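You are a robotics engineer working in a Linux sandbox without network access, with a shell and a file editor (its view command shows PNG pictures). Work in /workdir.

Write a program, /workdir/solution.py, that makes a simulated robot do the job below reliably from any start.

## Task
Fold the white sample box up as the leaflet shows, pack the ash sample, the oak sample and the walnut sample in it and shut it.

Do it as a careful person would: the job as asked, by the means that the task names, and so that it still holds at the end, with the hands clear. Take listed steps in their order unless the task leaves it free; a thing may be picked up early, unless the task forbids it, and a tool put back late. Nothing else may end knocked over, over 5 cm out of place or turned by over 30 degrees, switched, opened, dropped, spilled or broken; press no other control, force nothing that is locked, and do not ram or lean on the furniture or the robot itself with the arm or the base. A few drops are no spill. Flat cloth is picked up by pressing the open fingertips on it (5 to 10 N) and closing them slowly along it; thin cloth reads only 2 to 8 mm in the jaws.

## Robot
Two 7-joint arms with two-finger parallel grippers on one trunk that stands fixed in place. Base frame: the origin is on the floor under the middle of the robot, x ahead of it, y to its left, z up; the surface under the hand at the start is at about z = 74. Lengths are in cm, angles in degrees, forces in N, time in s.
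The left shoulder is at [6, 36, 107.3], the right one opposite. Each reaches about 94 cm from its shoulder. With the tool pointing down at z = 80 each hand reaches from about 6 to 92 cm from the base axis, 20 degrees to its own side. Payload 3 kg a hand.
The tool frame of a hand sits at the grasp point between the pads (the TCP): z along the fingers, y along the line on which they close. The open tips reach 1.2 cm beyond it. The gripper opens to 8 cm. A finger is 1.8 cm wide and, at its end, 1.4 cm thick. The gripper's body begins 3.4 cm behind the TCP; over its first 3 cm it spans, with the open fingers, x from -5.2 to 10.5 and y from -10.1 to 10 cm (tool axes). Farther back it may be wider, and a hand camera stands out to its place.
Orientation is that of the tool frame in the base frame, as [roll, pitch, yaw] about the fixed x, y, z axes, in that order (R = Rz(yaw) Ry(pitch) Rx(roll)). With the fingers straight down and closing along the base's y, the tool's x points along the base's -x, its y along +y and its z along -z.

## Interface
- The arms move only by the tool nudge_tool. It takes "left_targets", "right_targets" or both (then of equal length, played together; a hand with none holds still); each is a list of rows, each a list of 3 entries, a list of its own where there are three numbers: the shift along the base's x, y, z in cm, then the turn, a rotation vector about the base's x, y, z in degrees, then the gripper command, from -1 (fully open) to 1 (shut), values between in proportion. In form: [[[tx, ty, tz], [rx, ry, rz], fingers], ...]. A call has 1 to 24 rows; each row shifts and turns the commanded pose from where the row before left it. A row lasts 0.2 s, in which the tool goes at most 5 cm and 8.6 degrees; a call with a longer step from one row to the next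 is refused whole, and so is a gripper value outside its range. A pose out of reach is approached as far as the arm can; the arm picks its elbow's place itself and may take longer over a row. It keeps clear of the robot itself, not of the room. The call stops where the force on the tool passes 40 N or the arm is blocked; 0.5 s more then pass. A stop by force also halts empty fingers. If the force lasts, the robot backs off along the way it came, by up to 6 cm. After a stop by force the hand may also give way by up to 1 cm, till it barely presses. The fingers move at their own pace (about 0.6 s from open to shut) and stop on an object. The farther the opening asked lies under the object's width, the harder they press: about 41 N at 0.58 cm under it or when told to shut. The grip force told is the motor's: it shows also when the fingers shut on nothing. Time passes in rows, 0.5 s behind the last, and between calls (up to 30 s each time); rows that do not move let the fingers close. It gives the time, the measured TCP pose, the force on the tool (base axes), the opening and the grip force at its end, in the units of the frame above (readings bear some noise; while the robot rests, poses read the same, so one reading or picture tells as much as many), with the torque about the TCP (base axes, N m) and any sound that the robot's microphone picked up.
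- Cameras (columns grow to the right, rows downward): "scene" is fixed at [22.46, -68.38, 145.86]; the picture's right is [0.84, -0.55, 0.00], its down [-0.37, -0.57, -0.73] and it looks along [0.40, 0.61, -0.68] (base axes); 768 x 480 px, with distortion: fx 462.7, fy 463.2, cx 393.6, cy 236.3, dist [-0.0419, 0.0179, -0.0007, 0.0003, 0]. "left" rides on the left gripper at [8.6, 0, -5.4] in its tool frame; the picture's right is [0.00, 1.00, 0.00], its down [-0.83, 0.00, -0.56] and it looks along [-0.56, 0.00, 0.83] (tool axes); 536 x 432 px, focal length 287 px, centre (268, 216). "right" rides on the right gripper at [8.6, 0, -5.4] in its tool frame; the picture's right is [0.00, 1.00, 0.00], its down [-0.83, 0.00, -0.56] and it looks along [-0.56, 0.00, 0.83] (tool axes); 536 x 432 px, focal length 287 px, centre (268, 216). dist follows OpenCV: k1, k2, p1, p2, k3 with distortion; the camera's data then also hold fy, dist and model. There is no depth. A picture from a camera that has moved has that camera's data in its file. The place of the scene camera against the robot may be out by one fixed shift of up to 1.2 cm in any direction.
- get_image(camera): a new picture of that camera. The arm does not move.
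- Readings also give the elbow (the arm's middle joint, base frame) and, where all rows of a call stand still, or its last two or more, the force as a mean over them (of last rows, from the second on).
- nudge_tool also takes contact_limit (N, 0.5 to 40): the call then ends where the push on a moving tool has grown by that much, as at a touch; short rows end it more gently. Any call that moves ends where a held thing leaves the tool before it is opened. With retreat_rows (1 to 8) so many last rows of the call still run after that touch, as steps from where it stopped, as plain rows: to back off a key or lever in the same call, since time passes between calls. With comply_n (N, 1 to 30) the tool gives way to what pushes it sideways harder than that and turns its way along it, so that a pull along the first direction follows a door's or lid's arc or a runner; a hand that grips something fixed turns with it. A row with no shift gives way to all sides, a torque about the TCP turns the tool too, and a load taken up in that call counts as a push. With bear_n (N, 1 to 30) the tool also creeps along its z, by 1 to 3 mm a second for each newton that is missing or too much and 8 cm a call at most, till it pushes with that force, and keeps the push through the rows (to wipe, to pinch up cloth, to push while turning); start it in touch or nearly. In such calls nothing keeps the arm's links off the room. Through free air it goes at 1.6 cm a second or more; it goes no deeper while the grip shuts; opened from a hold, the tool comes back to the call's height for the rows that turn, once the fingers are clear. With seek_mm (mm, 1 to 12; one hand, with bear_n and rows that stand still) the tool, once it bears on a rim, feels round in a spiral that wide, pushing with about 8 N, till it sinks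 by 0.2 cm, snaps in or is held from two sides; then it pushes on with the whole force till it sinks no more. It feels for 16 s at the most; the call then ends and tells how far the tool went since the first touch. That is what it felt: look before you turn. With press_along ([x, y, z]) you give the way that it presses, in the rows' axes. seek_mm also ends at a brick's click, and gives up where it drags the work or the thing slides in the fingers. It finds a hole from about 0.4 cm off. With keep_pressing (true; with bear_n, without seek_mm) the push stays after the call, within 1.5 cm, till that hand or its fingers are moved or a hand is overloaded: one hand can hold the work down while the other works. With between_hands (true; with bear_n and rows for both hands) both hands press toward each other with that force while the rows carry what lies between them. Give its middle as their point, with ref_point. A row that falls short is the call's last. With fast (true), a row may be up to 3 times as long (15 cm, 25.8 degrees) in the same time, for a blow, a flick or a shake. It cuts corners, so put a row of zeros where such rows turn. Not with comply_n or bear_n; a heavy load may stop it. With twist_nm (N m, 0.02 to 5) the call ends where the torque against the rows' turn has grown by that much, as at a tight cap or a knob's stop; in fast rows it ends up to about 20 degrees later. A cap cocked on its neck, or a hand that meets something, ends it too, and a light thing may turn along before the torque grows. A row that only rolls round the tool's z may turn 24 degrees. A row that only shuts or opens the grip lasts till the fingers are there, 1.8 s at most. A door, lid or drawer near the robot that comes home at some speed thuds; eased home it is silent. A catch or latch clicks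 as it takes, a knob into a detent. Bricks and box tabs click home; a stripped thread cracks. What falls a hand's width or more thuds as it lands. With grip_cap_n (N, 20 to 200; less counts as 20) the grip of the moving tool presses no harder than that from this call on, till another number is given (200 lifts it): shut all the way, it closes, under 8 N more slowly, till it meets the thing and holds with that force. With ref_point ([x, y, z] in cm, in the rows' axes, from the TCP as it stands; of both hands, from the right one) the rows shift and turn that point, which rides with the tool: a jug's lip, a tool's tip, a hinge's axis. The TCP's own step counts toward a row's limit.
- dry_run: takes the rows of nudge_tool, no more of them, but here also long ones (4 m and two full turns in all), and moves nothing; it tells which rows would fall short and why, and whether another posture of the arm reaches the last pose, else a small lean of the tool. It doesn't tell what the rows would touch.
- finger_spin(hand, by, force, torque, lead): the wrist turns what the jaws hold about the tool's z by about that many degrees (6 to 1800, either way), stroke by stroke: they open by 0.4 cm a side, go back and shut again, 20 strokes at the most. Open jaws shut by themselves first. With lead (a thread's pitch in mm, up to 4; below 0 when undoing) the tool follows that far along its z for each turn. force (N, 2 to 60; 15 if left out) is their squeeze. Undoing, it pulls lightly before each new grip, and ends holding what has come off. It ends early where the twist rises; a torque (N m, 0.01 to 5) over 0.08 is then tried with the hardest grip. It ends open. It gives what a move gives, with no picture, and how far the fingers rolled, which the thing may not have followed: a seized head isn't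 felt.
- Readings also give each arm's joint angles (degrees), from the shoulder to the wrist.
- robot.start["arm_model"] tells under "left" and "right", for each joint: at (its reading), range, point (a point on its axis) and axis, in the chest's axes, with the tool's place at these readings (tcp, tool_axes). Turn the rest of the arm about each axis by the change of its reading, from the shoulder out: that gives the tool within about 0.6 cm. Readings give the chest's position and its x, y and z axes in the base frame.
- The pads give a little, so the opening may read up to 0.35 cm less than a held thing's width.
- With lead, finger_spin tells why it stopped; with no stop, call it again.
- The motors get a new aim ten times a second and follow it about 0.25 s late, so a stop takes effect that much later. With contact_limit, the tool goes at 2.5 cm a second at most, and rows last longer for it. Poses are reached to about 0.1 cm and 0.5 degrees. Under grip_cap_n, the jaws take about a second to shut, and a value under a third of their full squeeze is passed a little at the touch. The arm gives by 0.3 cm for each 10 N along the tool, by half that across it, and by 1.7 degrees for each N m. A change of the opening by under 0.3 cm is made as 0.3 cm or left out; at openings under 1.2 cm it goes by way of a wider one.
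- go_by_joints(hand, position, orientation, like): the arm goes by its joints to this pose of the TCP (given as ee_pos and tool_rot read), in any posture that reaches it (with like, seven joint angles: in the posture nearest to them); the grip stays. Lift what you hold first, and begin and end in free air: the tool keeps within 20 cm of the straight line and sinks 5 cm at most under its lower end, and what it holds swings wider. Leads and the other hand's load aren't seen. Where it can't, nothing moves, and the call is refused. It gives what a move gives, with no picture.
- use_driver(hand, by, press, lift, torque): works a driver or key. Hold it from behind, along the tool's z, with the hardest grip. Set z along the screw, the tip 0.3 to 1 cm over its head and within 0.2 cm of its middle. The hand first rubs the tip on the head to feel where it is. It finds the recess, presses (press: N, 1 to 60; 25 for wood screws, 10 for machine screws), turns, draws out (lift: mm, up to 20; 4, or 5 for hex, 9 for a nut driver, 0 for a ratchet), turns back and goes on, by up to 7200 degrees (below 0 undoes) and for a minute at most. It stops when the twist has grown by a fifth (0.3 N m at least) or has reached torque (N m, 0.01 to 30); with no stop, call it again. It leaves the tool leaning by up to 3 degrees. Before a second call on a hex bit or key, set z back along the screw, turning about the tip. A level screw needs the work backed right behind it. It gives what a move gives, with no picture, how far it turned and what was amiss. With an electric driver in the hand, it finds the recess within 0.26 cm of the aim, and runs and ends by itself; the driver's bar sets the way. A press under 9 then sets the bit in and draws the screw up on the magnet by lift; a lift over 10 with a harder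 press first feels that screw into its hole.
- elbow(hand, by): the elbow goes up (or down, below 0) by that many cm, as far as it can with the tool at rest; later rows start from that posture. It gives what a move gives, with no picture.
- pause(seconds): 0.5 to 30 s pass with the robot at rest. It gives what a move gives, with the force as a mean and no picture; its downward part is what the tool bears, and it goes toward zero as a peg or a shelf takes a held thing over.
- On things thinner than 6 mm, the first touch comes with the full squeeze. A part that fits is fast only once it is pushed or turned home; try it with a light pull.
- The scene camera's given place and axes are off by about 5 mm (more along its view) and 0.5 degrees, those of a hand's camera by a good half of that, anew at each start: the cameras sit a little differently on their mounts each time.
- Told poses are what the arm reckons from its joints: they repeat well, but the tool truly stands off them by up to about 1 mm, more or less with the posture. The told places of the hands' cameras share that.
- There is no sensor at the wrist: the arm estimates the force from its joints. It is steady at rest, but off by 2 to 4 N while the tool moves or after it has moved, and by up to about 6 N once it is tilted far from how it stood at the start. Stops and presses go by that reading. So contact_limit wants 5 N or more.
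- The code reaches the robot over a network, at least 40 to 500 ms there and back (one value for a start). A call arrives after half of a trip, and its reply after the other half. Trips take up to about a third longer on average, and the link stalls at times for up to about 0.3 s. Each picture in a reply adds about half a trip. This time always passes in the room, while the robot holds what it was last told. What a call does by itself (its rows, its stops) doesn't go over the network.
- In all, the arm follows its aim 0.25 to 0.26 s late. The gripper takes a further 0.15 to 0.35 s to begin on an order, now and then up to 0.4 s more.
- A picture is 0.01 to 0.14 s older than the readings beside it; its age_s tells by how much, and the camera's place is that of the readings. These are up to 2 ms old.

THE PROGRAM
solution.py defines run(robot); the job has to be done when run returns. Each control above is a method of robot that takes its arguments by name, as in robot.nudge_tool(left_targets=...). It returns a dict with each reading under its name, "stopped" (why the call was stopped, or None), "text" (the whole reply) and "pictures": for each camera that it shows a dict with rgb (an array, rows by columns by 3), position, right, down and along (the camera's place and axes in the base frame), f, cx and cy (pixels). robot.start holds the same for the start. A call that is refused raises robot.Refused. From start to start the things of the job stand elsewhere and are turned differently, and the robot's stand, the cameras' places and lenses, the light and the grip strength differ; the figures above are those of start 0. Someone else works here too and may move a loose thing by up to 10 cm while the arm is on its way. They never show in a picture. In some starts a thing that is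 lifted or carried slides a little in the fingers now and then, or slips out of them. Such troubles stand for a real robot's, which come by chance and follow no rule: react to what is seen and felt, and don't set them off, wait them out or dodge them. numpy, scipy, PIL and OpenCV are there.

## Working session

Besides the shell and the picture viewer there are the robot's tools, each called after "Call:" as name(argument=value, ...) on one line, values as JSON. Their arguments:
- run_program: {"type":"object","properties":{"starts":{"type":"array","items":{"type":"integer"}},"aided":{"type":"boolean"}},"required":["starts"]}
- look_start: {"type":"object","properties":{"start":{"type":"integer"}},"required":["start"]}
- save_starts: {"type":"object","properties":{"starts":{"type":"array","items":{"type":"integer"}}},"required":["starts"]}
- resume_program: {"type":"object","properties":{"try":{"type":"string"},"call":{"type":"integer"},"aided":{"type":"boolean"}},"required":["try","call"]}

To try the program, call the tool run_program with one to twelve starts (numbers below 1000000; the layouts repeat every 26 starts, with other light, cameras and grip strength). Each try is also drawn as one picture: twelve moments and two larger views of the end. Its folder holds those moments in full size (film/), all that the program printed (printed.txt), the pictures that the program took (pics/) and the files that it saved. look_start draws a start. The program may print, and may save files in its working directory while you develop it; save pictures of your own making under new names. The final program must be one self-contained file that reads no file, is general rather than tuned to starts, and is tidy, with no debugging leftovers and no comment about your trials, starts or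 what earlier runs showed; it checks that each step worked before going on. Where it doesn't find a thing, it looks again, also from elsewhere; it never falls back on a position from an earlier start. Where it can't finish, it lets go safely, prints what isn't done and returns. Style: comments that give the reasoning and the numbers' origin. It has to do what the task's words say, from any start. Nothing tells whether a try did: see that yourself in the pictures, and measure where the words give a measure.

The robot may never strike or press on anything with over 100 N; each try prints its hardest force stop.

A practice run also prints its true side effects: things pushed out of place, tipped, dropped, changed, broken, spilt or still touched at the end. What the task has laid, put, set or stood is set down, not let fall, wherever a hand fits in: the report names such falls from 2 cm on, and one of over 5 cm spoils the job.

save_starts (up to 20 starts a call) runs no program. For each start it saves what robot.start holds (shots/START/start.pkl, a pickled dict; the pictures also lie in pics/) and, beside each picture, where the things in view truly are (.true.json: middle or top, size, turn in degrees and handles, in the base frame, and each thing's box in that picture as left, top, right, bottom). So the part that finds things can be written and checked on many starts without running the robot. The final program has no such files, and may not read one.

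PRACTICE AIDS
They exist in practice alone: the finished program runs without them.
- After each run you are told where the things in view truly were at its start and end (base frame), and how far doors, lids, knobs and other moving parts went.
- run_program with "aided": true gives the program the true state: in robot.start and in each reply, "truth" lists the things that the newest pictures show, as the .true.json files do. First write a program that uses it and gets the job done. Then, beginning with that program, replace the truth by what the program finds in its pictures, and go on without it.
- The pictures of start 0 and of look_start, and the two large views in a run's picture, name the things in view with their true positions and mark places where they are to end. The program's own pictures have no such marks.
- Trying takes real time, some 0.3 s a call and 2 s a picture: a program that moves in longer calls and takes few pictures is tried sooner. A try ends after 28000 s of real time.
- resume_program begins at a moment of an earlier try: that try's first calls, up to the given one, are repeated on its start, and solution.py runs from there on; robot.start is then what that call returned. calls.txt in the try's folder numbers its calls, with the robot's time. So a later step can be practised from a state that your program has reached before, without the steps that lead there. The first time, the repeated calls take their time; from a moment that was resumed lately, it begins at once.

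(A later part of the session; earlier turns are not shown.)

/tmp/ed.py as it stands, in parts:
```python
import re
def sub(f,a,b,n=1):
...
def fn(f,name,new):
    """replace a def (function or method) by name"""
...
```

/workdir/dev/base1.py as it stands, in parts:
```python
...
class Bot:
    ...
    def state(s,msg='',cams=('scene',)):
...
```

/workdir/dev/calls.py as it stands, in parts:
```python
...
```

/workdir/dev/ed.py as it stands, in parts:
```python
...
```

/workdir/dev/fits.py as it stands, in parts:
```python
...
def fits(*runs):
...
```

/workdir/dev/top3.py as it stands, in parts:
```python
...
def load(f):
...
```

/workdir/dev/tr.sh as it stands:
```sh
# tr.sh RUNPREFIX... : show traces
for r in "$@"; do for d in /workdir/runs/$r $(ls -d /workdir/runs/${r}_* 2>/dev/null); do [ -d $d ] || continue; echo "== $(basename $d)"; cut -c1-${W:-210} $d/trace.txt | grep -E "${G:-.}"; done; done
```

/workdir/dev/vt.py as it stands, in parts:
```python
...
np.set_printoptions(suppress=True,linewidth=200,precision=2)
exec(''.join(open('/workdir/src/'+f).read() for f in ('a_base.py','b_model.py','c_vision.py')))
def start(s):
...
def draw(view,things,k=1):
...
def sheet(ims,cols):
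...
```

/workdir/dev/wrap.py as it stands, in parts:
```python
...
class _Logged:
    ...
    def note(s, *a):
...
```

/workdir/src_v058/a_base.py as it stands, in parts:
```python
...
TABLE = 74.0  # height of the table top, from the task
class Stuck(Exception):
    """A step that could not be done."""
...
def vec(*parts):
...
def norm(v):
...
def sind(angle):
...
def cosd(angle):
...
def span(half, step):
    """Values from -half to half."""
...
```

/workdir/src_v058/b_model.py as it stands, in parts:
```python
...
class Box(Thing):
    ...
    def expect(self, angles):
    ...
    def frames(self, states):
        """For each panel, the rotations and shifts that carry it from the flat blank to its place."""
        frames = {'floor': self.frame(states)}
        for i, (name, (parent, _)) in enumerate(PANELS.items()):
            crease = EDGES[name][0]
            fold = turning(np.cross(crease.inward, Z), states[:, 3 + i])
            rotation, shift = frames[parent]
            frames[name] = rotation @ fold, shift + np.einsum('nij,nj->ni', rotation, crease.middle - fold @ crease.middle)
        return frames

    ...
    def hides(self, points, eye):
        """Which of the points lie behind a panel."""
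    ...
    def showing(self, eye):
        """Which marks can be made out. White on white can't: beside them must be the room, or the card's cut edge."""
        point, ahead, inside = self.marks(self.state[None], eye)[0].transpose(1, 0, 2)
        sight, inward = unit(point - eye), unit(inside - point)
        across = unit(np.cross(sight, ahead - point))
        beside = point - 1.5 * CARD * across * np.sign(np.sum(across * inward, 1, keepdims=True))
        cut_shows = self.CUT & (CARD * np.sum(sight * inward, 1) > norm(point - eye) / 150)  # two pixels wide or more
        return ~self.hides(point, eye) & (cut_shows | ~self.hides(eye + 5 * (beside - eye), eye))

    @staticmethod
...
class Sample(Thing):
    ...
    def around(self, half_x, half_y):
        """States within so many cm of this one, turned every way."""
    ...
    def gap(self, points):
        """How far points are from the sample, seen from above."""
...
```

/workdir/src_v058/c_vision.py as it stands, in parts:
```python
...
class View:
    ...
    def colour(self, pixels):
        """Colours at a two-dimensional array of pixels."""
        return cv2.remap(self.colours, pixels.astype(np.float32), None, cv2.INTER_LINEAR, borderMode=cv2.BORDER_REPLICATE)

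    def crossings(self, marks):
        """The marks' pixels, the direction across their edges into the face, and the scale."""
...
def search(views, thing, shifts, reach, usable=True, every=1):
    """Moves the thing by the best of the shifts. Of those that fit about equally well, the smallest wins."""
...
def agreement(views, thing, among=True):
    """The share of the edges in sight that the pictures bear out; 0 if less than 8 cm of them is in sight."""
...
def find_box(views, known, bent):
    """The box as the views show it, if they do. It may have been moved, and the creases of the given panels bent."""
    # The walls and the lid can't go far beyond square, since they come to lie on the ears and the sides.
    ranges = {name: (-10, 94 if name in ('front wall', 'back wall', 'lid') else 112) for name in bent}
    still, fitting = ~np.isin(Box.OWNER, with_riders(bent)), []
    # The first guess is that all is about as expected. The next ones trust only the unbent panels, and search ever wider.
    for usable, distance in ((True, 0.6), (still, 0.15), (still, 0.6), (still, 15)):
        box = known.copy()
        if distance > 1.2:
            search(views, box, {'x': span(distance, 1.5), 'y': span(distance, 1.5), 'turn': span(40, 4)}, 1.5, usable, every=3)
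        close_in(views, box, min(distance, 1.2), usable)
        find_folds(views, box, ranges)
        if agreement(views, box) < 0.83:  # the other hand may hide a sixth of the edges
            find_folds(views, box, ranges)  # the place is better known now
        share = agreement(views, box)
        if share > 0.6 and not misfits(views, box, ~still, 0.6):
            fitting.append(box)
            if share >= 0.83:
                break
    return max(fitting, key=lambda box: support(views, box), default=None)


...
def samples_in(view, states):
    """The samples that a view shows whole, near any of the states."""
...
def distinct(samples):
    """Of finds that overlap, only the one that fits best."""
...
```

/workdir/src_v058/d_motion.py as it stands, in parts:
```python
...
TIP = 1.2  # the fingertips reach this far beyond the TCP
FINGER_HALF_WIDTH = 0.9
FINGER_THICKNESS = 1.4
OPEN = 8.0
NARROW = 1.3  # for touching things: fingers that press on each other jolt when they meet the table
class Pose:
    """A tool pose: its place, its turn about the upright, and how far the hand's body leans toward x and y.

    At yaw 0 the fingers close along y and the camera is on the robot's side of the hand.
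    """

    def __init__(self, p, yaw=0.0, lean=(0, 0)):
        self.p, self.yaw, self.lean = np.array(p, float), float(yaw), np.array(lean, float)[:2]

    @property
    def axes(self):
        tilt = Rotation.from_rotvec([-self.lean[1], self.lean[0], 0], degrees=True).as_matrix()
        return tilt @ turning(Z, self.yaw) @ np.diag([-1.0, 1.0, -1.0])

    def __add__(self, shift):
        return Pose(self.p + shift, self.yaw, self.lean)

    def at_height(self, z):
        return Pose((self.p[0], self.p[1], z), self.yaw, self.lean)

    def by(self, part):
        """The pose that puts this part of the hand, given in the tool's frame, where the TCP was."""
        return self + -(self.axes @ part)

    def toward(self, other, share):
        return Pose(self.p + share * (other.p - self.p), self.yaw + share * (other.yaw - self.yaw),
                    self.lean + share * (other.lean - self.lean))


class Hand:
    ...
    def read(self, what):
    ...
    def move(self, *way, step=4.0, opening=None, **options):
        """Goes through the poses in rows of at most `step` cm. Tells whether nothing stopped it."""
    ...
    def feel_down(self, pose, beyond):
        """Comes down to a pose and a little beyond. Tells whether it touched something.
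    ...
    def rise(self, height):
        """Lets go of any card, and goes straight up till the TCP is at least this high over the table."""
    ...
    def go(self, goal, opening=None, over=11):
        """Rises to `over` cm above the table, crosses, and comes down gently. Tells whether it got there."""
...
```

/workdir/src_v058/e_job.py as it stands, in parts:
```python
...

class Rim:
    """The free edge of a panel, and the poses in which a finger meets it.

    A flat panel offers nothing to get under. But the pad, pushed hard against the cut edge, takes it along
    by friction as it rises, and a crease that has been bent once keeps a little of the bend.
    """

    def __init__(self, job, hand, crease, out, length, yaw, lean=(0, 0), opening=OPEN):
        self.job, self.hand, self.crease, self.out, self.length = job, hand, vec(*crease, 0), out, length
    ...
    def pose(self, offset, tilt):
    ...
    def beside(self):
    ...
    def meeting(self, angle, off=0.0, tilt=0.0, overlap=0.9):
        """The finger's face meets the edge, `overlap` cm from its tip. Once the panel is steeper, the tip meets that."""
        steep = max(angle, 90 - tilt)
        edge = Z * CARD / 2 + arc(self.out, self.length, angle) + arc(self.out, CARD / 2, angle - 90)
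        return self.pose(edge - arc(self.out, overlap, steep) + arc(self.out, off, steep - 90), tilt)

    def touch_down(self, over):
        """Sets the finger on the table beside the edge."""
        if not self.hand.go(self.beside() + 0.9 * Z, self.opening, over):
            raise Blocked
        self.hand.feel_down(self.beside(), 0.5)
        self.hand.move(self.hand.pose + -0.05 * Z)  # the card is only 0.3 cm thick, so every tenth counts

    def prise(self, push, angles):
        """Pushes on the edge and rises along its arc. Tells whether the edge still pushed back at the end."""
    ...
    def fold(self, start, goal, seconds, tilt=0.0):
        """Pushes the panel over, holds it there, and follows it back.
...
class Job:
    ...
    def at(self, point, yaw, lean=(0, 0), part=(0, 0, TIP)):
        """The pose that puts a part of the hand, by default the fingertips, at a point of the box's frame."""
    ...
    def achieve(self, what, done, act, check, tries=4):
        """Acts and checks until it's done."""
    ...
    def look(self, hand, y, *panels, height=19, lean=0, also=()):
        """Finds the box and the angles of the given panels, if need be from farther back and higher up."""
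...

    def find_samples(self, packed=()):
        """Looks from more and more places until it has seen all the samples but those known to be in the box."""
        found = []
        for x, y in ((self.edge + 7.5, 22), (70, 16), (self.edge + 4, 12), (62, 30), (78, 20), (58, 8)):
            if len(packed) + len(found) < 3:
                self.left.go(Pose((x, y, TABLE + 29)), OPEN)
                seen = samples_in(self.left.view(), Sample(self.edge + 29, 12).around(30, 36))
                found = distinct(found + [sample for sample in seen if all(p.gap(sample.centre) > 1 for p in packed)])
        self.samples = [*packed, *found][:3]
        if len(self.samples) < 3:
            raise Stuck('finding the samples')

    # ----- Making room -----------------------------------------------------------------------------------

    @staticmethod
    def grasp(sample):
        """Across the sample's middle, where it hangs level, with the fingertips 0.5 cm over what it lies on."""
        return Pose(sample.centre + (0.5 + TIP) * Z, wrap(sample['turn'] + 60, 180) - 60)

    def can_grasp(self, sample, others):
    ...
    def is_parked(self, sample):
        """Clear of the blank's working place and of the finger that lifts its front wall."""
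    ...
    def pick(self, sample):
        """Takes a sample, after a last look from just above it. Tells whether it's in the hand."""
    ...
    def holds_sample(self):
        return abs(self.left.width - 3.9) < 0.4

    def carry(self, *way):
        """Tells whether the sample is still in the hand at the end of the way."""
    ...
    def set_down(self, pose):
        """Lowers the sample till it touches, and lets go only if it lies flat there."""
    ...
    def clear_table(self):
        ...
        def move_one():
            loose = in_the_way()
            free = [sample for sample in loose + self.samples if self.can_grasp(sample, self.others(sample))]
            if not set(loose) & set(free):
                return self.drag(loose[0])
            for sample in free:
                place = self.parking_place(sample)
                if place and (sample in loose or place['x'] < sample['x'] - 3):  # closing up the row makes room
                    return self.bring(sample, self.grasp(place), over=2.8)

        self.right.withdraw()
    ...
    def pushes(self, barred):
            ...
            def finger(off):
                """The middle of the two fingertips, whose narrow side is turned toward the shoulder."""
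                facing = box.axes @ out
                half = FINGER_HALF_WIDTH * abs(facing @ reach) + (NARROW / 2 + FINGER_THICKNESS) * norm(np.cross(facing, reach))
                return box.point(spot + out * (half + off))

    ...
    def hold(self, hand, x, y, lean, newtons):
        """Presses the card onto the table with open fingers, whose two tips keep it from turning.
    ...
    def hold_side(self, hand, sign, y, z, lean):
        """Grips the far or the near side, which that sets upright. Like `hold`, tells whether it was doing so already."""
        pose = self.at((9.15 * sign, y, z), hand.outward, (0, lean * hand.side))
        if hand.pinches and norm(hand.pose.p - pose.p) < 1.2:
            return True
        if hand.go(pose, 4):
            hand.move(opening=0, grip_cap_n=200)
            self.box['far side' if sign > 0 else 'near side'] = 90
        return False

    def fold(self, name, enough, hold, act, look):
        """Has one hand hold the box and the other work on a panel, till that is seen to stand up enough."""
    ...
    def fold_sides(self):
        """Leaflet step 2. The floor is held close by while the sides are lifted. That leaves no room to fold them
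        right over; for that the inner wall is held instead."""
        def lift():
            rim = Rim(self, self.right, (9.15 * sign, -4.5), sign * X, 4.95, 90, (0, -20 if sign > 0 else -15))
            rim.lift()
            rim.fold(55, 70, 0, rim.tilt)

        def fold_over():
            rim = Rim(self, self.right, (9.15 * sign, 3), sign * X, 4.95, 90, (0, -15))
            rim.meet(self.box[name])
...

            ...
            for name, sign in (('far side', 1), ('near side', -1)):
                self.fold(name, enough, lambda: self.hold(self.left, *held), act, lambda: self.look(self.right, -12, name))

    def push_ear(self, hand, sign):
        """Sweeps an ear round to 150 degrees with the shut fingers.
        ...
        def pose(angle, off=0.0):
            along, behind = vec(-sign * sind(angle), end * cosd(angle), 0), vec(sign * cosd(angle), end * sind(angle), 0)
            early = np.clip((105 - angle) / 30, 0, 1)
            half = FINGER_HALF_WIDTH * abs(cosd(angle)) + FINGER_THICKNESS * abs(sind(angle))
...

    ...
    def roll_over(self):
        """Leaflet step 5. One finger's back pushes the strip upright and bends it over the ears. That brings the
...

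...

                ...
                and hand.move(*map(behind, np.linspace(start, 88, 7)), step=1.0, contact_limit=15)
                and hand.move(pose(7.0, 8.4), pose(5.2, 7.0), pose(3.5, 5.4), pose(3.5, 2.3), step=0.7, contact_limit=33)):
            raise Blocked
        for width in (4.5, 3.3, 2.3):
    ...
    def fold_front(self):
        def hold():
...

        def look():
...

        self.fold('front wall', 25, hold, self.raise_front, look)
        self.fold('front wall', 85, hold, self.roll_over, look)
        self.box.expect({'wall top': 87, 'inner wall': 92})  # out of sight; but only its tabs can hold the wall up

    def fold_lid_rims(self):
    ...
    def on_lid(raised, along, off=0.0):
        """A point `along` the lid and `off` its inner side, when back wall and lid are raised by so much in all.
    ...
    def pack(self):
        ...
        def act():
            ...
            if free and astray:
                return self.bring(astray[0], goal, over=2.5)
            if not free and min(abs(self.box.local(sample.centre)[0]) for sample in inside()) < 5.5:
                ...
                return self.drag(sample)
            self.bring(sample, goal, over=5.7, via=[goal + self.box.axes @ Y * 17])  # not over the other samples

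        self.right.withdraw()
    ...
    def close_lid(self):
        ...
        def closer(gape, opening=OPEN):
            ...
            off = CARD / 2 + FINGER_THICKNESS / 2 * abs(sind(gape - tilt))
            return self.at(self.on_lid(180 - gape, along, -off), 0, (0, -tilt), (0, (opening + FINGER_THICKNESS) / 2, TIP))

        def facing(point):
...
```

```bash
cd /workdir && cat > dev/rf2.py <<'EOF'
"""rf2.py OUT RUNS... : refit all, run by run; prints only bad ones and a summary"""
exec(open('/workdir/dev/fits.py').read())
import multiprocessing as mp
SH={'far side': 'FS', 'near side': 'NS', 'far back ear': 'FBE', 'near back ear': 'NBE', 'far front ear': 'FFE','near front ear': 'NFE', 'front wall': 'FW', 'wall top': 'WT', 'inner wall': 'IW', 'back wall': 'BW','lid': 'LID', 'far wing': 'FWG', 'near wing': 'NWG', 'flap': 'FL','floor':'F'}
def one(d):
    o=[]
    for f in fits(d):
        if f['run']!=d or len(f['views'])<2 or 'true' not in f: continue
        t=f['true']; v=f['views']; P=[p for p in f['panels'] if p!='wall top']; t0=time.process_time()
        b=find_box(v,Box(*f['before']),P)
        o.append(dict(run=d,call=f['call'],P=P,t=t.state,b=b and b.state,ag=agreement(v,b or t),pag=[agreement(v,b or t,Box.OWNER==p) for p in P],cpu=time.process_time()-t0))
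    return o
if __name__=='__main__':
    cv2.setNumThreads(1)
    ds=sorted(d.split('/')[-1] for r in sys.argv[2:] for d in glob.glob('/workdir/runs/'+r+'*'))
    O=sum(mp.Pool(2).map(one,ds,1),[]); pickle.dump(O,open('/tmp/'+sys.argv[1]+'.pkl','wb')); E=[]
    for f in O:
        t=Box(*f['t'])
        if f['b'] is None: print(f['run'],f['call'],'FAIL',f['P'],'%.2f'%f['ag']); continue
        b=Box(*f['b']); e=b.state[:3]-t.state[:3]; E.append(e); bad=[p for p in f['P'] if abs(b[p]-t[p])>5.5]
        if bad or norm(e[:2])>0.5 or abs(e[2])>1 or f['ag']<0.74: print(f['run'],f['call'],'%.2f'%f['ag'],e.round(2),*['%s=%.0f/%.0f(%.1f)'%(SH[p],b[p],t[p],a) for p,a in zip(f['P'],f['pag'])])
    print(len(O),'fits rms',np.sqrt(np.mean(np.square(E),0)),'ag pct',np.percentile([f['ag'] for f in O],(1,5,25,50)),'cpu %.2f'%np.mean([f['cpu'] for f in O]))
EOF
export OMP_NUM_THREADS=1 OPENBLAS_NUM_THREADS=1; time python3 dev/rf2.py base 055 056 057 058
```

```text
055_start7 357 0.98 [-0.05 -0.07  0.3 ] FW=88/89(1.0) IW=68/90(0.0)
055_start8 380 0.97 [0.12 0.01 0.06] FW=87/89(1.0) IW=77/90(0.0)
055_start9 359 0.97 [-0.07 -0.06  0.03] FW=89/89(1.0) IW=80/90(0.0)
056_start11 361 0.99 [-0.01 -0.13 -0.02] FW=88/89(1.0) IW=68/89(0.0)
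056_start12 344 0.97 [ 0.19  0.17 -0.28] FW=88/89(1.0) IW=80/90(0.0)
056_start13 360 0.95 [-0.07 -0.08  0.25] FW=89/89(1.0) IW=77/91(0.0)
056_start14 185 0.98 [-0.05  0.11  0.13] FS=25/31(1.0)
056_start14 201 1.00 [-0.    0.09  0.02] NS=36/31(1.0)
056_start14 212 1.00 [0.03 0.03 0.37] FS=25/31(1.0)
056_start14 348 0.98 [ 0.07  0.27 -0.15] FW=91/89(1.0) IW=83/90(0.0)
056_start14 424 FAIL ['near wing'] 0.77
056_start15 310 0.97 [0.12 0.09 0.18] FW=88/89(1.0) IW=83/90(0.0)
057_start16 322 0.97 [-0.09 -0.04 -0.11] FW=88/89(1.0) IW=80/89(0.0)
057_start17 351 0.99 [ 0.09  0.17 -0.18] FW=88/89(1.0) IW=83/90(0.0)
057_start17 604 0.94 [ 0.18  0.2  -0.11] BW=30/36(0.9) LID=6/-0(0.7)
057_start19 354 0.97 [-0.05 -0.09  0.19] FW=89/89(1.0) IW=62/92(0.0)
057_start20 345 0.97 [-0.21  0.05  0.12] FW=88/89(1.0) IW=68/89(0.0)
058_start21 235 FAIL ['far side', 'far back ear'] 0.67
058_start21 333 0.97 [0.1  0.17 0.08] FW=90/89(1.0) IW=80/90(0.0)
058_start21 425 0.86 [ 0.02  0.09 -0.18] FL=-6/0(1.0)
058_start21 586 0.92 [ 0.07  0.17 -0.17] BW=32/36(1.0) LID=6/-0(0.8)
058_start22 361 0.98 [0.08 0.14 0.15] FW=91/89(1.0) IW=83/89(0.0)
058_start22 654 0.91 [ 0.02 -0.03  0.25] BW=86/88(1.0) LID=89/94(0.9)
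058_start25 362 0.99 [ 0.12  0.12 -0.28] FW=88/89(1.0) IW=80/89(0.0)
058_start25 438 FAIL ['near wing'] 0.81
058_start25 443 0.68 [ 0.12  0.12 -0.09] NWG=94/93(0.6)
548 fits rms [0.1  0.11 0.2 ] ag pct [0.81 0.85 0.9  0.97] cpu 1.47
real	7m20.211s
user	13m27.317s
sys	0m10.547s
```

```bash
cd /workdir && cat > /tmp/e.py <<'EOF'
exec(open('/workdir/dev/ed.py').read())
fn('b_model.py','showing_dummy','') if 0 else None
sub('b_model.py','''        return ~self.hides(point, eye) & (cut_shows | ~self.hides(eye + 5 * (beside - eye), eye))
''','''        face_shows = np.abs(np.sum(across * inward, 1)) > 0.07  # not seen edge on
        return face_shows & ~self.hides(point, eye) & (cut_shows | ~self.hides(eye + 5 * (beside - eye), eye))
''')
EOF
python3 /tmp/e.py; export OMP_NUM_THREADS=1 OPENBLAS_NUM_THREADS=1; time python3 dev/rf2.py edge 055 056 057 058 | grep -v "IW=.*(0.0)"
```

```text
056_start11 532 0.85 [ 0.05 -0.26  0.05] BW=39/35(1.0) LID=-5/0(1.0)
056_start14 185 0.98 [-0.05  0.11  0.13] FS=25/31(1.0)
056_start14 201 1.00 [-0.    0.09  0.02] NS=36/31(1.0)
056_start14 212 1.00 [0.03 0.03 0.37] FS=25/31(1.0)
058_start21 235 FAIL ['far side', 'far back ear'] 0.67
058_start21 425 0.83 [ 0.    0.09 -0.14] FL=-6/0(1.0)
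058_start21 586 0.93 [ 0.07  0.18 -0.07] BW=31/36(1.0) LID=7/-0(0.8)
058_start22 654 0.91 [-0.01 -0.03  0.25] BW=87/88(1.0) LID=88/94(0.9)
058_start25 443 0.73 [ 0.21  0.12 -0.23] NWG=94/93(0.9)
548 fits rms [0.1  0.11 0.19] ag pct [0.79 0.83 0.9  0.96] cpu 1.60
real	7m52.625s
user	14m39.937s
sys	0m11.200s
```

```bash
cd /workdir && W=200 sh dev/tr.sh 058_start21 | grep -E "^\[(2[1-6][0-9]) "; cat > /tmp/a.py <<'EOF'
exec(open('/workdir/dev/fits.py').read())
ims=[]
for run,calls in (('058_start21',(235,)),('058_start25',(443,))):
    for f in fits(run):
        if f['call'] in calls:
            for v in f['views']: ims.append(draw(v,[f['true']],1))
            print(f['call'],agreement(f['views'],f['true']),[agreement([v],f['true']) for v in f['views']],f['before'],f['true'].state)
sheet(ims,4)
EOF
python3 /tmp/a.py
```

```text
[210 359s] fit ok ag 0.99 [60.4 -3.3 -2.1] err [-0.05  0.03 -0.15] FS=82/83(0.96)  cpu 0.7
[223 392s] fit ok ag 1.00 [60.5 -3.3 -1.5] err [-0.08 -0.01  0.1 ] NS=83/83(1.00)  cpu 0.7
[223 392s] ## fold_ears
[235 420s] fit ok ag 0.98 [60.4 -3.4 -1.6] err [-0.16 -0.09  0.17] FS=74/76(1.00) FBE=84/85(0.95)  cpu 1.6
[247 451s] fit ok ag 0.96 [60.5 -3.3 -1.4] err [-0.15 -0.02  0.38] NS=79/78(1.00) NBE=87/86(0.89)  cpu 1.7
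[259 470s] fit ok ag 0.99 [60.6 -3.1 -1.8] err [-0.01  0.21 -0.15] FS=75(1.00) FFE=-0/-1(1.00)  cpu 1.6
235 0.6694214876033058 [np.float64(0.9836065573770492), np.float64(0.35)] [60.52 -3.31 -1.51 81.75 83.32  0.    0.    0.    0.    0.    0.    0.    0.    0.    0.    0.    0.  ] [60.6  -3.3  -1.77 75.7  83.3  85.1  -0.7  -0.8  -0.7   0.   -0.3   0.3  -0.1   0.    0.    0.    0.  ]
443 0.7671232876712328 [np.float64(0.7866666666666666), np.float64(0.7464788732394366)] [55.44 -5.16 -3.   89.5  89.5  86.77 84.6  90.   90.   88.24 87.   92.    0.    0.   88.76  0.32  0.  ] [55.4  -5.4  -2.42 89.2  89.2  86.1  84.   89.6  89.6  89.4  89.7  89.4  -0.2   0.2  87.6  92.9   0.1 ]
```

View /workdir/v/a.png

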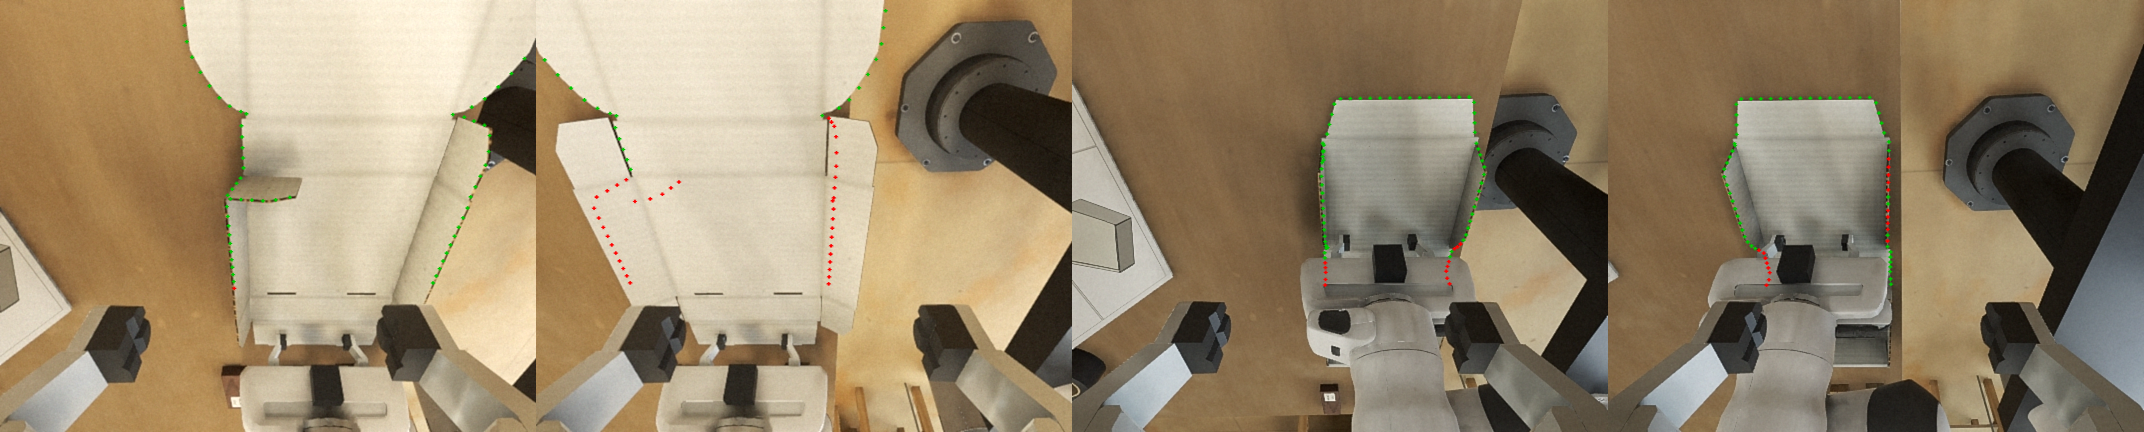

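```bash
cd /workdir && sed -n '1303,1308p' solution.py; python3 dev/calls.py 057_start18 296 322 | cut -c1-130; python3 dev/calls.py 058_start22 338 352 | cut -c1-130
```

```text
            raise Blocked
        for width in (4.5, 3.3, 2.3):
            hand.move(self.at((0, 8.2, 2.3), 0), opening=width)
        self.right.rise(13)  # the box has to be free to settle between the fingers
        upright = self.at((0, 8.3, 1.4), 0)
        hand.move(upright, step=0.3)
296 639 go:770  l [65.82 21.99 81.26] [1. 1. 1.] w6.14 r [-1.  1.  6.] 0.09 
297 644 roll_over:1301  l [65.66 13.19 84.2 ] [ 1.  3. -0.] w6.14 r [-1.  0.  6.] 0.07 
298 649 roll_over:1302  l [65.56  7.57 77.7 ] [ 1. -0.  3.] w6.14 r [-0. -0.  4.] -0.05 
299 650 roll_over:1305  l [65.48  7.76 77.59] [ 2. -3.  1.] w4.51 r [0. 2. 4.] 0.18 
300 652 roll_over:1305  l [65.47  7.74 77.57] [ 2. -3.  1.] w3.33 r [0. 3. 4.] 0.23 
301 654 roll_over:1305  l [65.5   7.84 77.6 ] [ 2. -0. -0.] w2.24 r [0. 1. 1.] 0.18 STOP
302 655 rise:742  r [56.34 -5.42 77.75] [-0.  1.  0.] w3.17 l [ 2.  0. -0.] 0.21 
303 657 rise:744  r [56.33 -5.46 87.19] [2. 1. 0.] w3.17 l [ 2.  0. -0.] 0.17 
304 658 roll_over:1308  l [65.64  8.12 76.7 ] [2. 0. 5.] w2.21 r [1. 0. 1.] 0.24 
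305 660 roll_over:1309  l [65.64  8.07 76.59] [1. 0. 0.] w0.86 r [1. 0. 1.] 0.24 
306 662 roll_over:1315  l [65.65  8.07 76.58] [2. 0. 0.] w0.90 r [2. 0. 1.] 0.24 
307 664 roll_over:1318 30 l [65.84  8.02 76.04] [-5.  5. 30.] w0.90 r [2. 0. 1.] 0.24 
308 666 roll_over:1318 30 l [65.84  8.11 76.03] [-5.  6. 31.] w0.90 r [2. 1. 1.] 0.24 
309 667 roll_over:1318 30 l [65.92  7.99 76.04] [-5.  5. 28.] w0.90 r [1. 0. 1.] 0.18 
310 670 roll_over:1318 30 l [65.95  8.   76.02] [-2.  4. 30.] w0.93 r [1. 1. 1.] 0.18 
311 672 roll_over:1318 30 l [65.96  8.01 76.01] [-4.  4. 30.] w0.90 r [1. 0. 1.] 0.15 
312 674 roll_over:1318 30 l [65.99  8.12 75.99] [-3.  5. 30.] w0.90 r [1. 0. 1.] 0.16 
313 676 roll_over:1318 30 l [66.03  7.82 75.96] [-4.  3. 28.] w0.99 r [1. 1. 1.] 0.12 
314 679 roll_over:1318 30 l [66.03  7.91 75.89] [-1.  2. 30.] w0.99 r [1. 1. 0.] 0.08 
315 682 roll_over:1318 30 l [66.04  7.92 75.89] [-2.  2. 29.] w0.96 r [1. 1. 1.] 0.09 
316 683 roll_over:1318 30 l [66.06  8.1  75.91] [-2.  7. 30.] w0.93 r [1. 1. 1.] 0.15 
317 685 roll_over:1318 30 l [66.09  7.77 75.87] [-1.  1. 31.] w1.02 r [1. 1. 1.] 0.28 
318 688 roll_over:1318 30 l [66.08  7.86 75.86] [-1.  3. 32.] w1.02 r [1. 1. 1.] 0.29 
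319 690 roll_over:1321  l [66.17  7.85 75.88] [-1.  2.  2.] w2.53 r [1. 1. 2.] 0.22 
320 693 roll_over:1322 30 l [66.26  7.62 75.73] [-8.  2. 30.] w2.53 r [1. 1. 1.] 0.24 
321 695 roll_over:1323  l [66.36  7.7  75.78] [ 2.  0. -1.] w4.03 r [1. 1. 2.] 0.17 
322 698 rise:744  l [66.13  7.87 91.55] [ 2.  1. -0.] w4.03 r [1. 1. 2.] 0.24 
338 684 roll_over:1302  l [65.66  7.84 77.59] [-0. -1.  3.] w6.08 r [-2. -2.  5.] -0.4 
339 685 roll_over:1305  l [65.6   8.   77.51] [-1. -2.  3.] w4.54 r [1. 2. 4.] -0.16 
340 687 roll_over:1305  l [65.6   7.96 77.51] [-0. -4.  1.] w3.43 r [1. 3. 4.] -0.13 
341 689 roll_over:1305  l [65.57  8.12 77.48] [ 0. -1. -0.] w2.30 r [0. 1. 0.] -0.15 STOP
342 690 rise:742  r [56.49 -5.19 77.73] [ 0.  1. -0.] w3.19 l [ 1. -0. -0.] -0.06 
343 691 rise:744  r [56.5  -5.24 87.24] [-0.  0. -1.] w3.19 l [1. 1. 0.] 0.01 
344 693 roll_over:1308  l [65.61  8.26 76.75] [ 2. -1.  3.] w2.27 r [-0.  0. -1.] -0.1 
345 694 roll_over:1309  l [65.68  8.32 76.75] [-3.  2.  6.] w1.92 r [ 0.  0. -1.] -0.07 
346 696 roll_over:1312  l [65.66  8.37 76.75] [-1.  1.  4.] w1.49 r [-0. -0. -1.] -0.18 
347 698 roll_over:1312  l [65.63  8.33 76.71] [0. 2. 2.] w1.08 r [ 0.  0. -1.] -0.21 
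348 698 roll_over:1315  l [65.63  8.36 76.71] [0. 1. 3.] w1.00 r [ 0.  1. -1.] -0.16 
349 701 roll_over:1318 30 l [65.8   8.28 75.9 ] [-7.  4. 29.] w0.92 r [ 0.  0. -1.] -0.12 
350 702 roll_over:1318 30 l [65.8   8.37 75.86] [-7.  3. 30.] w0.92 r [-0. -0. -1.] -0.15 
351 704 roll_over:1318 30 l [65.85  8.24 75.87] [-6.  5. 29.] w0.92 r [-1. -1.  0.] -0.23 
352 706 roll_over:1318 30 l [65.87  8.25 75.85] [-6.  4. 29.] w0.92 r [-1. -1.  0.] -0.23 
```

```bash
cd /workdir && cat > /tmp/e.py <<'EOF'
exec(open('/workdir/dev/ed.py').read())
# holder check
sub('d_motion.py','''    @property
    def pinches(self):''','''    def hears_from(self, other):
        return False

    @property
    def pinches(self):''') if 0 else None
sub('e_job.py','''        self.hand.feel_down(self.beside(), 0.5)
''','''        self.hand.feel_down(self.beside(), 0.5)
        if 'left_still pressing with' not in self.hand.reply:  # a jolt ends the other hand's hold
            raise Blocked
''')
# tabs
sub('e_job.py','''        self.fold('front wall', 85, hold, self.roll_over, look)
        self.box.expect({'wall top': 87, 'inner wall': 92})  # out of sight; but only its tabs can hold the wall up
''','''        # The wall may also stand with a tab on the floor beside its slot, so both have to be heard.
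        self.achieve('locking the front wall', lambda: self.box['front wall'] > 85 and self.left.clicks >= 2,
                     lambda: hold() and self.roll_over(), look, tries=9)
        self.box.expect({'wall top': 87, 'inner wall': 92})  # white on white, but the tabs leave them no other place
''')
# phantoms
fn('e_job.py','find_samples','''
    def find_samples(self, packed=()):
        """Looks from more and more places until it has seen all the samples but those known to be in the box."""
        def plausible(sample, eye):
            """The foot of a wall can look like a sample that is half behind it."""
            hidden = self.box.hides(sample.rim, eye).mean() > 0.2
            return not hidden and all(other.gap(sample.centre) > 1 for other in packed)

        found = []
        for x, y in ((self.edge + 7.5, 22), (70, 16), (self.edge + 4, 12), (62, 30), (78, 20), (58, 8)):
            if len(packed) + len(found) < 3:
                self.left.go(Pose((x, y, TABLE + 29)), OPEN)
                view = self.left.view()
                seen = samples_in(view, Sample(self.edge + 29, 12).around(30, 36))
                found = distinct(found + [sample for sample in seen if plausible(sample, view.eye)])
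        self.samples = [*packed, *found][:3]
        if len(self.samples) < 3:
            raise Stuck('finding the samples')
''')
sub('e_job.py','''        return abs(self.left.width - 3.9) < 0.4
''','''        return self.left.opening == 0 and abs(self.left.width - 3.9) < 0.4
''')
EOF
python3 /tmp/e.py; grep -n "def bring" -A14 src/e_job.py; awk 'length>120{print FILENAME": "FNR": "length}' src/[a-e]_*.py
```

```text
297:    def bring(self, sample, goal, over, via=()):
298-        """Brings a sample to the goal, no higher than it must. If that is in the way, it goes back where it was."""
299-        hand = self.left
300-        if self.pick(sample):
301-            start = hand.pose
302-            way = [pose.at_height(goal.p[2] + over) for pose in (start, *via, goal)]
303-            if not (self.carry(*way) and self.set_down(goal)) and self.holds_sample():
304-                self.carry(hand.pose.at_height(goal.p[2] + over), way[0])
305-                self.set_down(start)
306-                hand.move(opening=4.5)
307-            hand.rise(11)
308-
309-    def way_out(self, sample):
310-        """The shortest slide that brings a sample to where it can be taken, even if it lags by a third."""
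311-        others = self.others(sample)
src/b_model.py: 153: 123
src/c_vision.py: 34: 122
src/c_vision.py: 196: 122
src/c_vision.py: 200: 127
src/e_job.py: 34: 121
src/e_job.py: 377: 128
src/e_job.py: 443: 122
src/e_job.py: 471: 123
src/e_job.py: 481: 121
src/e_job.py: 536: 123
src/e_job.py: 698: 123
```

```bash
cd /workdir && python3 dev/calls.py 057_start20 562 582 | cut -c1-130; W=200 sh dev/tr.sh 057_start20 | grep -E "^\[(5[5-8][0-9]) "; python3 - <<'EOF'
import pickle
L=pickle.load(open('/workdir/runs/057_start20/log.pkl','rb'))
for i in (565,566): print(L[i]['r']['text'][:420]); print(L[i]['r']['stopped'])
EOF
```

```text
563 1049 swing:755  l [70.22 29.86 89.68] [ 1. -0.  2.] w7.99 r [-1. -2.  1.] -0.06 
564 1050 go:768  l [70.29 25.95 87.68] [ 1. -0.  1.] w5.62 r [-1. -2.  1.] -0.05 
566 1051 pick:1038  l [70.32 26.39 81.74] [ 0. -0.  1.] w5.62 r [-2. -3.  1.] -0.1 
567 1054 pick:1039  l [70.39 26.38 76.91] [1. 1. 1.] w5.62 r [-1. -2.  1.] 0.02 STOP
568 1055 rise:744  l [70.27 26.45 84.94] [-0.  0.  1.] w5.62 r [-1. -2.  1.] -0.08 
569 1056 rise:744  l [70.28 26.43 90.15] [ 1. -0. -0.] w5.62 r [-1. -1.  2.] -0.07 
570 1058 swing:755  l [67.31  5.   92.19] [ 1.  1. -1.] w5.62 r [-2. -1.  2.] -0.16 
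571 1059 go:768  l [67.29  0.86 90.15] [ 0.  1. -0.] w7.99 r [-0. -2.  2.] 0.04 
573 1061 views:954  l [53.33  0.87 90.18] [1. 2. 1.] w7.99 r [-1. -2.  1.] 0.08 
576 1064 rise:744  l [ 53.33   0.88 103.01] [ 1.  1. -1.] w7.99 r [-1. -2.  1.] -0.05 
577 1066 swing:755  l [ 56.13  26.01 104.99] [ 0. -0.  1.] w7.99 r [-1. -1.  1.] -0.04 
578 1067 go:768  l [ 56.1   22.03 103.05] [1. 2. 2.] w7.99 r [-1. -0.  1.] -0.02 
580 1072 swing:755  l [73.5  25.   89.72] [-1.  1.  1.] w7.99 r [-2. -1.  1.] 0.01 
581 1073 go:768  l [73.4  21.08 87.67] [1. 0. 1.] w5.62 r [-1. -1.  1.] 0.04 
[557 1038s] fit ok ag 0.95 [60.3 -5.1 -0.5] err [-0.15  0.04  0.11]  cpu 0.4
[558 1038s] samples [54.2 -5.8 90.6] fit 1.00 o err [-0.2  0.   0.6]; [66.1 -5.9 89.1] fit 1.00 a err [-0.1  0.   0.1] cpu 0.4
[562 1044s] samples [66.3 -6.  89.3] fit 1.00 a err [ 0.1 -0.1  0.3]; [70.2 25.9 89.7] fit 0.90 w err [-0.2 -0.5 -0.3] cpu 1.0
[565 1050s] samples [70.3 26.4 89.5] fit 1.00 w err [-0.1  0.  -0.5] cpu 0.1
[567 1054s]   ! pack>act>bring>pick:1039 stopped in row 8 (left hand): changed by as much as was asked; the commanded pose now lies on the row's line, as far along as the tool got
[574 1061s] fit ok ag 0.94 [60.3 -5.1 -0.6] err [-0.12  0.02  0.05]  cpu 0.4
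[575 1061s] samples [54.2 -5.8 90.4] fit 1.00 o err [-0.2  0.   0.4]; [66.1 -5.9 89.2] fit 1.00 a err [-0.1 -0.   0.2] cpu 0.4
[579 1067s] samples [66.3 -6.3 89.3] fit 1.00 a err [ 0.1 -0.4  0.3]; [73.4 21.  93.8] fit 0.90 w err [-0.2 -0.1  0.8] cpu 1.1
[582 1073s] samples [73.4 21.1 93.9] fit 1.00 w err [-0.2  0.   0.9] cpu 0.1
t: 1050.8
left_ee_pos: [70.32, 26.39, 81.74]
left_tool_rot: [179.9, 0.2, 89.4]
left_wrist_force: [0.3, -0.5, 0.6]
left_wrist_torque: [0.06, -0.03, -0.03]
left_gripper_width: 5.62
left_grasp_force: 0.1
left_joint angles: [-31.1, 49.7, 44.6, 101.1, -45.0, 48.7, -55.8]
left_elbow: [32.9, 45.49, 123.3]
right_ee_pos: [47.99, -33.98, 102.03]
right_tool_rot: [-179.9, -0.2, -134.9]
right_wrist_force: [-1.6, -2.7, 0.9]
right_
None
t: 1053.8
left_ee_pos: [70.39, 26.38, 76.91]
left_tool_rot: [179.4, 0.2, 89.5]
left_wrist_force: [1.0, 0.6, 0.8]
left_wrist_torque: [0.0, 0.12, 0.01]
left_gripper_width: 5.62
left_grasp_force: 0.0
left_joint angles: [-28.8, 54.7, 41.2, 99.3, -49.0, 45.0, -53.7]
left_elbow: [34.39, 45.4, 120.5]
right_ee_pos: [47.99, -33.98, 102.03]
right_tool_rot: [-179.9, -0.2, -134.9]
right_wrist_force: [-1.1, -2.2, 1.0]
right_wrist
stopped in row 8 (left hand): the force on the tool changed by as much as was asked; the commanded pose now lies on the row's line, as far along as the tool got
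```

```bash
cd /workdir && cat > /tmp/e.py <<'EOF'
exec(open('/workdir/dev/ed.py').read())
fn('e_job.py','bring','''
    def bring(self, sample, *way):
        """Lifts a sample as high as the way begins and sets it down at its end, or back where it was if it can't."""
        hand, (*via, goal) = self.left, way
        if self.pick(sample):
            start = hand.pose
            done = self.carry(start.at_height(via[0].p[2]), *via) and self.set_down(goal)
            if not done and self.holds_sample():
                self.carry(*[pose.at_height(via[-1].p[2]) for pose in (hand.pose, start)])
                self.set_down(start)
                hand.move(opening=4.5)
            hand.rise(11)
''')
sub('e_job.py','''                    return self.bring(sample, self.grasp(place), over=2.8)
''','''                    return self.bring(sample, self.grasp(place) + LOW, self.grasp(place))
''')
sub('e_job.py','''self.bring(astray[0], goal, over=2.5)''','''self.bring(astray[0], goal + LOW, goal)''')
sub('e_job.py','''            self.bring(sample, goal, over=5.7, via=[goal + self.box.axes @ Y * 17])  # not over the other samples
''','''            before = goal + self.box.axes @ Y * 17  # where all of the sample is still in front of the wall
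            self.bring(sample, before + (LOW if self.is_parked(sample) else HIGH), before + HIGH, goal + HIGH, goal)
''')
sub('e_job.py','''class Rim:''','''# Samples are carried no higher than they must be, in case they slip: over one another, and over the front wall.
LOW, HIGH = 2.8 * Z, 5.7 * Z


class Rim:''')
# long lines
sub('b_model.py','''            frames[name] = rotation @ fold, shift + np.einsum('nij,nj->ni', rotation, crease.middle - fold @ crease.middle)
''','''            offset = crease.middle - fold @ crease.middle
            frames[name] = rotation @ fold, shift + np.einsum('nij,nj->ni', rotation, offset)
''')
sub('c_vision.py','''        return cv2.remap(self.colours, pixels.astype(np.float32), None, cv2.INTER_LINEAR, borderMode=cv2.BORDER_REPLICATE)
''','''        return cv2.remap(self.colours, pixels.astype(np.float32), None, cv2.INTER_LINEAR,
                         borderMode=cv2.BORDER_REPLICATE)
''')
sub('c_vision.py','''    # The first guess is that all is about as expected. The next ones trust only the unbent panels, and search ever wider.
''','''    # The first guess is that all is about as expected. The next ones trust only the unbent panels and search wider.
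''')
sub('c_vision.py','''            search(views, box, {'x': span(distance, 1.5), 'y': span(distance, 1.5), 'turn': span(40, 4)}, 1.5, usable, every=3)
''','''            shifts = {'x': span(distance, 1.5), 'y': span(distance, 1.5), 'turn': span(40, 4)}
            search(views, box, shifts, 1.5, usable, every=3)
''')
sub('e_job.py','''        """The finger's face meets the edge, `overlap` cm from its tip. Once the panel is steeper, the tip meets that."""
''','''        """The finger's face meets the edge, `overlap` cm from its tip. Once the panel is steeper, the tip meets it."""
''')
sub('e_job.py','''                half = FINGER_HALF_WIDTH * abs(facing @ reach) + (NARROW / 2 + FINGER_THICKNESS) * norm(np.cross(facing, reach))
''','''                half = (FINGER_HALF_WIDTH * abs(facing @ reach)
                        + (NARROW / 2 + FINGER_THICKNESS) * norm(np.cross(facing, reach)))
''')
sub('e_job.py','''        """Grips the far or the near side, which that sets upright. Like `hold`, tells whether it was doing so already."""
''','''        """Grips the far or the near side, which sets it upright. Like `hold`, tells whether it was doing so already."""
''')
sub('e_job.py','''                self.fold(name, enough, lambda: self.hold(self.left, *held), act, lambda: self.look(self.right, -12, name))
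''','''                self.fold(name, enough, lambda: self.hold(self.left, *held), act,
                          lambda: self.look(self.right, -12, name))
''')
sub('e_job.py','''            along, behind = vec(-sign * sind(angle), end * cosd(angle), 0), vec(sign * cosd(angle), end * sind(angle), 0)
''','''            along = vec(-sign * sind(angle), end * cosd(angle), 0)
            behind = vec(sign * cosd(angle), end * sind(angle), 0)
''')
sub('e_job.py','''                and hand.move(pose(7.0, 8.4), pose(5.2, 7.0), pose(3.5, 5.4), pose(3.5, 2.3), step=0.7, contact_limit=33)):
''','''                and hand.move(pose(7, 8.4), pose(5.2, 7), pose(3.5, 5.4), pose(3.5, 2.3), step=0.7, contact_limit=33)):
''')
sub('e_job.py','''            return self.at(self.on_lid(180 - gape, along, -off), 0, (0, -tilt), (0, (opening + FINGER_THICKNESS) / 2, TIP))
''','''            front_tip = (0, (opening + FINGER_THICKNESS) / 2, TIP)
            return self.at(self.on_lid(180 - gape, along, -off), 0, (0, -tilt), front_tip)
''')
EOF
python3 /tmp/e.py; awk 'length>120{print FILENAME": "FNR": "length}' src/[a-e]_*.py; cat src/mk.py; sed -n '120,200p' dev/wrap.py; cat dev/mock2.py | head -60
```

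```text
"""mk.py final | mk.py dev [last=STAGE] [from=RUN:STAGE]"""
import sys, glob, pickle, base64, py_compile
src=''.join(open(f).read() for f in sorted(glob.glob('/workdir/src/[a-e]_*.py')))
if sys.argv[1]=='dev':
    o=dict(a.split('=') for a in sys.argv[2:]); first=state=None; base=0
    if 'from' in o:
        run,first=o['from'].split(':'); d=sorted(glob.glob('/workdir/runs/'+run+'*'))[0]
        st=pickle.load(open(d+'/state.pkl','rb'))['states'][o.get('state',first)]; base=st['call']; state=base64.b64encode(pickle.dumps(st)).decode()
        print('resume',d.split('/')[-1],'call',base)
    src+='\n\n_FIRST,_LAST,_STATE,_BASE,_HALT,_CHEAT=%r,%r,%r,%r,True,%r\n'%(first,o.get('last'),state,base,'cheat' in o)+open('/workdir/dev/wrap.py').read()
    if 'extra' in o: src+=open(o['extra']).read()
open('/workdir/solution.py','w').write(src); py_compile.compile('/workdir/solution.py',doraise=True)

def _snap(job):
    if job.box is None: return dict(call=_R.base + len(_R.L))
    return dict(call=_R.base + len(_R.L), box=job.box.state.tolist(), edge=job.edge, work=(job.work_x, job.work_y),
                obstacles=job.obstacles.data[::3].round(1).tolist() if job.obstacles else None, samples=[s.state.tolist() for s in job.samples],
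                **{h.name: (h.mount.tolist(), (h.pose.p.tolist(), h.pose.yaw, h.pose.lean.tolist()), h.opening) for h in (job.left, job.right)})


_real_fit, Job.fit = Job.fit, _fit
_real_samples_in, samples_in = samples_in, _samples_in
for _n in ('survey', 'clear_table', 'place_blank', 'calibrate', 'fold_sides', 'fold_ears', 'fold_front', 'fold_lid_rims', 'raise_back', 'pack', 'shut'):
    _stage(_n)
_run = run


def run(robot):
    global _R
    _R = _Logged(robot)
    try:
        _run(_R)
    except _Halt:
        pass
    finally:
        _R.note('## end')
        pickle.dump(_R.L, open('log.pkl', 'wb')); pickle.dump(dict(fits=_R.fits, states=_R.states, base=_R.base), open('state.pkl', 'wb'))
"""kinematic stand-in with faked vision: mock2.py LAYOUTS [first stage] [last stage]"""
import sys,pickle,traceback,glob,json,os; sys.path.insert(0,'/workdir/dev')
import kin, selfc, numpy as np
from scipy.spatial.transform import Rotation as Rot
np.set_printoptions(suppress=True,linewidth=200,precision=1)
G={}; src=''.join(open(f).read() for f in sorted(glob.glob('/workdir/src/[a-e]_*.py'))); open('/tmp/solution.py','w').write(src)
exec(compile(src,'/tmp/solution.py','exec'),G); globals().update({k:v for k,v in G.items() if not k.startswith('__')})
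class Refused(Exception): pass
def world(s):
    f=f'/workdir/shots/{s}/world.pkl'
    if os.path.exists(f): return pickle.load(open(f,'rb'))
    st=pickle.load(open(f'/workdir/shots/{s}/start.pkl','rb')); T={}
    for g in glob.glob(f'/workdir/shots/{s}/pics/*.true.json'):
        for t in json.load(open(g))['things']: T[t['name']]=t
    v=[View(st['pictures'][c],np.zeros(6)) for c in ('left','right')]; b=T['white sample box']; box=(*b['centre'][:2],wrap(b['yaw']-180))
    e=None
    for w in (v,[v[0],v[0]],[v[1],v[1]]):
        e=find_table_edge(w,Box(*box))
        if e and abs(wrap(e-38.5,5))<1.2 and 37<e<55: break
    else: e=None
    W=dict(box=box,edge=e,obst=find_obstacles(v,Box(*box),e or 43.5),samples=[(*t['centre'][:2],t['yaw']) for k,t in sorted(T.items()) if k.endswith(' sample')])
    pickle.dump(W,open(f,'wb')); return W
class Mock:
    Refused=Refused
    def __init__(s,start):
        s.M=kin.model(start); d=pickle.load(open(f'/workdir/shots/{start}/start.pkl','rb')); s.W=W=world(start)
        s.q={h:np.radians(d[h+'_joint angles']) for h in s.M}; s.w={h:8.0 for h in s.M}; s.keep={h:False for h in s.M}
        s.p={h:np.array(d[h+'_ee_pos']) for h in s.M}; s.R={h:Rot.from_euler('xyz',d[h+'_tool_rot'],degrees=True).as_matrix() for h in s.M}
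        s.F={h:[0,0,0] for h in s.M}; s.t=0; s.n=0; s.start=s.reply(); s.samples=[Sample(*x) for x in W['samples']]; s.held=None; s.said=set(); s.acts=[]
    def say(s,*a):
        w=s.where()
        if (w,a[0][:4]) not in s.said: s.said.add((w,a[0][:4])); print('   ',s.n,w,*a)
    def reply(s,stopped=None):
        r=dict(stopped=stopped,text='click',t=s.t)
        for h in s.M:
            r.update({h+'_ee_pos':list(s.p[h]),h+'_tool_rot':list(Rot.from_matrix(s.R[h]).as_euler('xyz',degrees=True)),h+'_wrist_force':s.F[h],h+'_gripper_width':s.w[h],h+'_joint angles':list(np.degrees(s.q[h]))})
            if s.keep[h]: r[h+'_still pressing with']=1
        return r
    def get_image(s,camera):
        s.n+=1; R=s.R[camera]; ax=R@np.array([[0,1,0],[-0.83,0,-0.56],[-0.56,0,0.83]]).T
        return dict(pictures={camera:dict(rgb=np.zeros((432,536,3),'u1'),position=s.p[camera]+R@[8.6,0,-5.4],right=ax[:,0],down=ax[:,1],along=ax[:,2],f=287,cx=268,cy=216)},text='')
    def pause(s,seconds): s.n+=1; s.t+=seconds; return s.reply()
    def gaps(s):
        B=[kin.body(s.M[x],s.q[x],s.w[x]) for x in s.M]; d,u,v=kin.gap(*B); worst=(d,kin.NAMES[u],kin.NAMES[v]); o=(99,''); d,u,v=kin.gap(B[0][:21],B[1][:21]); s.link=min(s.link,(d+3,kin.NAMES[u],kin.NAMES[v]))
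        if d<14: D=selfc.D(*[np.degrees(s.q[x]) for x in s.M]); s.link=min(s.link,(min(D[0].min(),D[:,0].min())-9.5,'forearm','+9.5'))
        ob=s.W['obst']
        if len(ob):
            front=ob[ob[:,0]<np.percentile(ob[:,0],40)]
            for b in B:
                h=np.clip(b[:,2]-74,0,27); d=np.hypot(s.tree.query(b[:,:2]-np.outer(0.42*h,[1,0]))[0]*0.92,np.maximum(b[:,2]-74-27,0))-b[:,3]; o=min(o,(d.min(),kin.NAMES[d.argmin()]))
        return worst,o
    def go_by_joints(s,hand,position,orientation,like):
        s.n+=1; h=hand; a=s.M[h]; p=np.array(position); R=Rot.from_euler('xyz',orientation,degrees=True).as_matrix(); qp=np.radians(like); s.keep[h]=False
        q,e=a.ik(p,R,qp,it=120,pull=0.2,qp=qp); s.link=(99,); worst=(99,); ob=(99,); dev=0; low=0; q0=s.q[h]; p0=s.p[h]
        if e>0.3: s.say('refused swing',h,p); raise Refused()
        for k in np.linspace(0,1,9):
            s.q[h]=q0+k*(q-q0); pe=a.fk(s.q[h])[0]; u=(p-p0); t=np.clip((pe-p0)@u/max(u@u,1e-9),0,1); dev=max(dev,np.linalg.norm(pe-p0-t*u)); low=min(low,pe[2]-min(p[2],p0[2]))
            g,o=s.gaps(); worst=min(worst,g); ob=min(ob,o)
        s.p[h]=p; s.R[h]=R; s.t+=2.5
        if worst[0]<2.5 or dev>12 or min(p[2],p0[2])+low<83 or ob[0]<1: s.say('swing',h,'dev %.1f low %.1f'%(dev,low),'gap %.1f %s/%s'%worst,'leaflet %.1f'%ob[0])
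```

```bash
cd /workdir && cat > dev/x_drop.py <<'EOF'

_DROPS = [('low', 0), None, ('high', 0.5), ('high', 5.0)]
_real_carry = Job.carry
def _carry(self, *way):
    d = _DROPS.pop(0) if _DROPS and len(way) == 4 else None
    if not d: return _real_carry(self, *way)
    w = way[:2] if d[0] == 'low' else [*way[:3], way[3] + self.box.axes @ Y * (d[1] + 0.6)]
    _real_carry(self, *w); self.left.move(opening=5.6); self.left.move(opening=0); _R.note('DROP', d)
    return False
Job.carry = _carry
EOF
python3 src/mk.py dev from=058_start23:pack last=pack extra=dev/x_drop.py
```

```text
resume 058_start23 call 470
```

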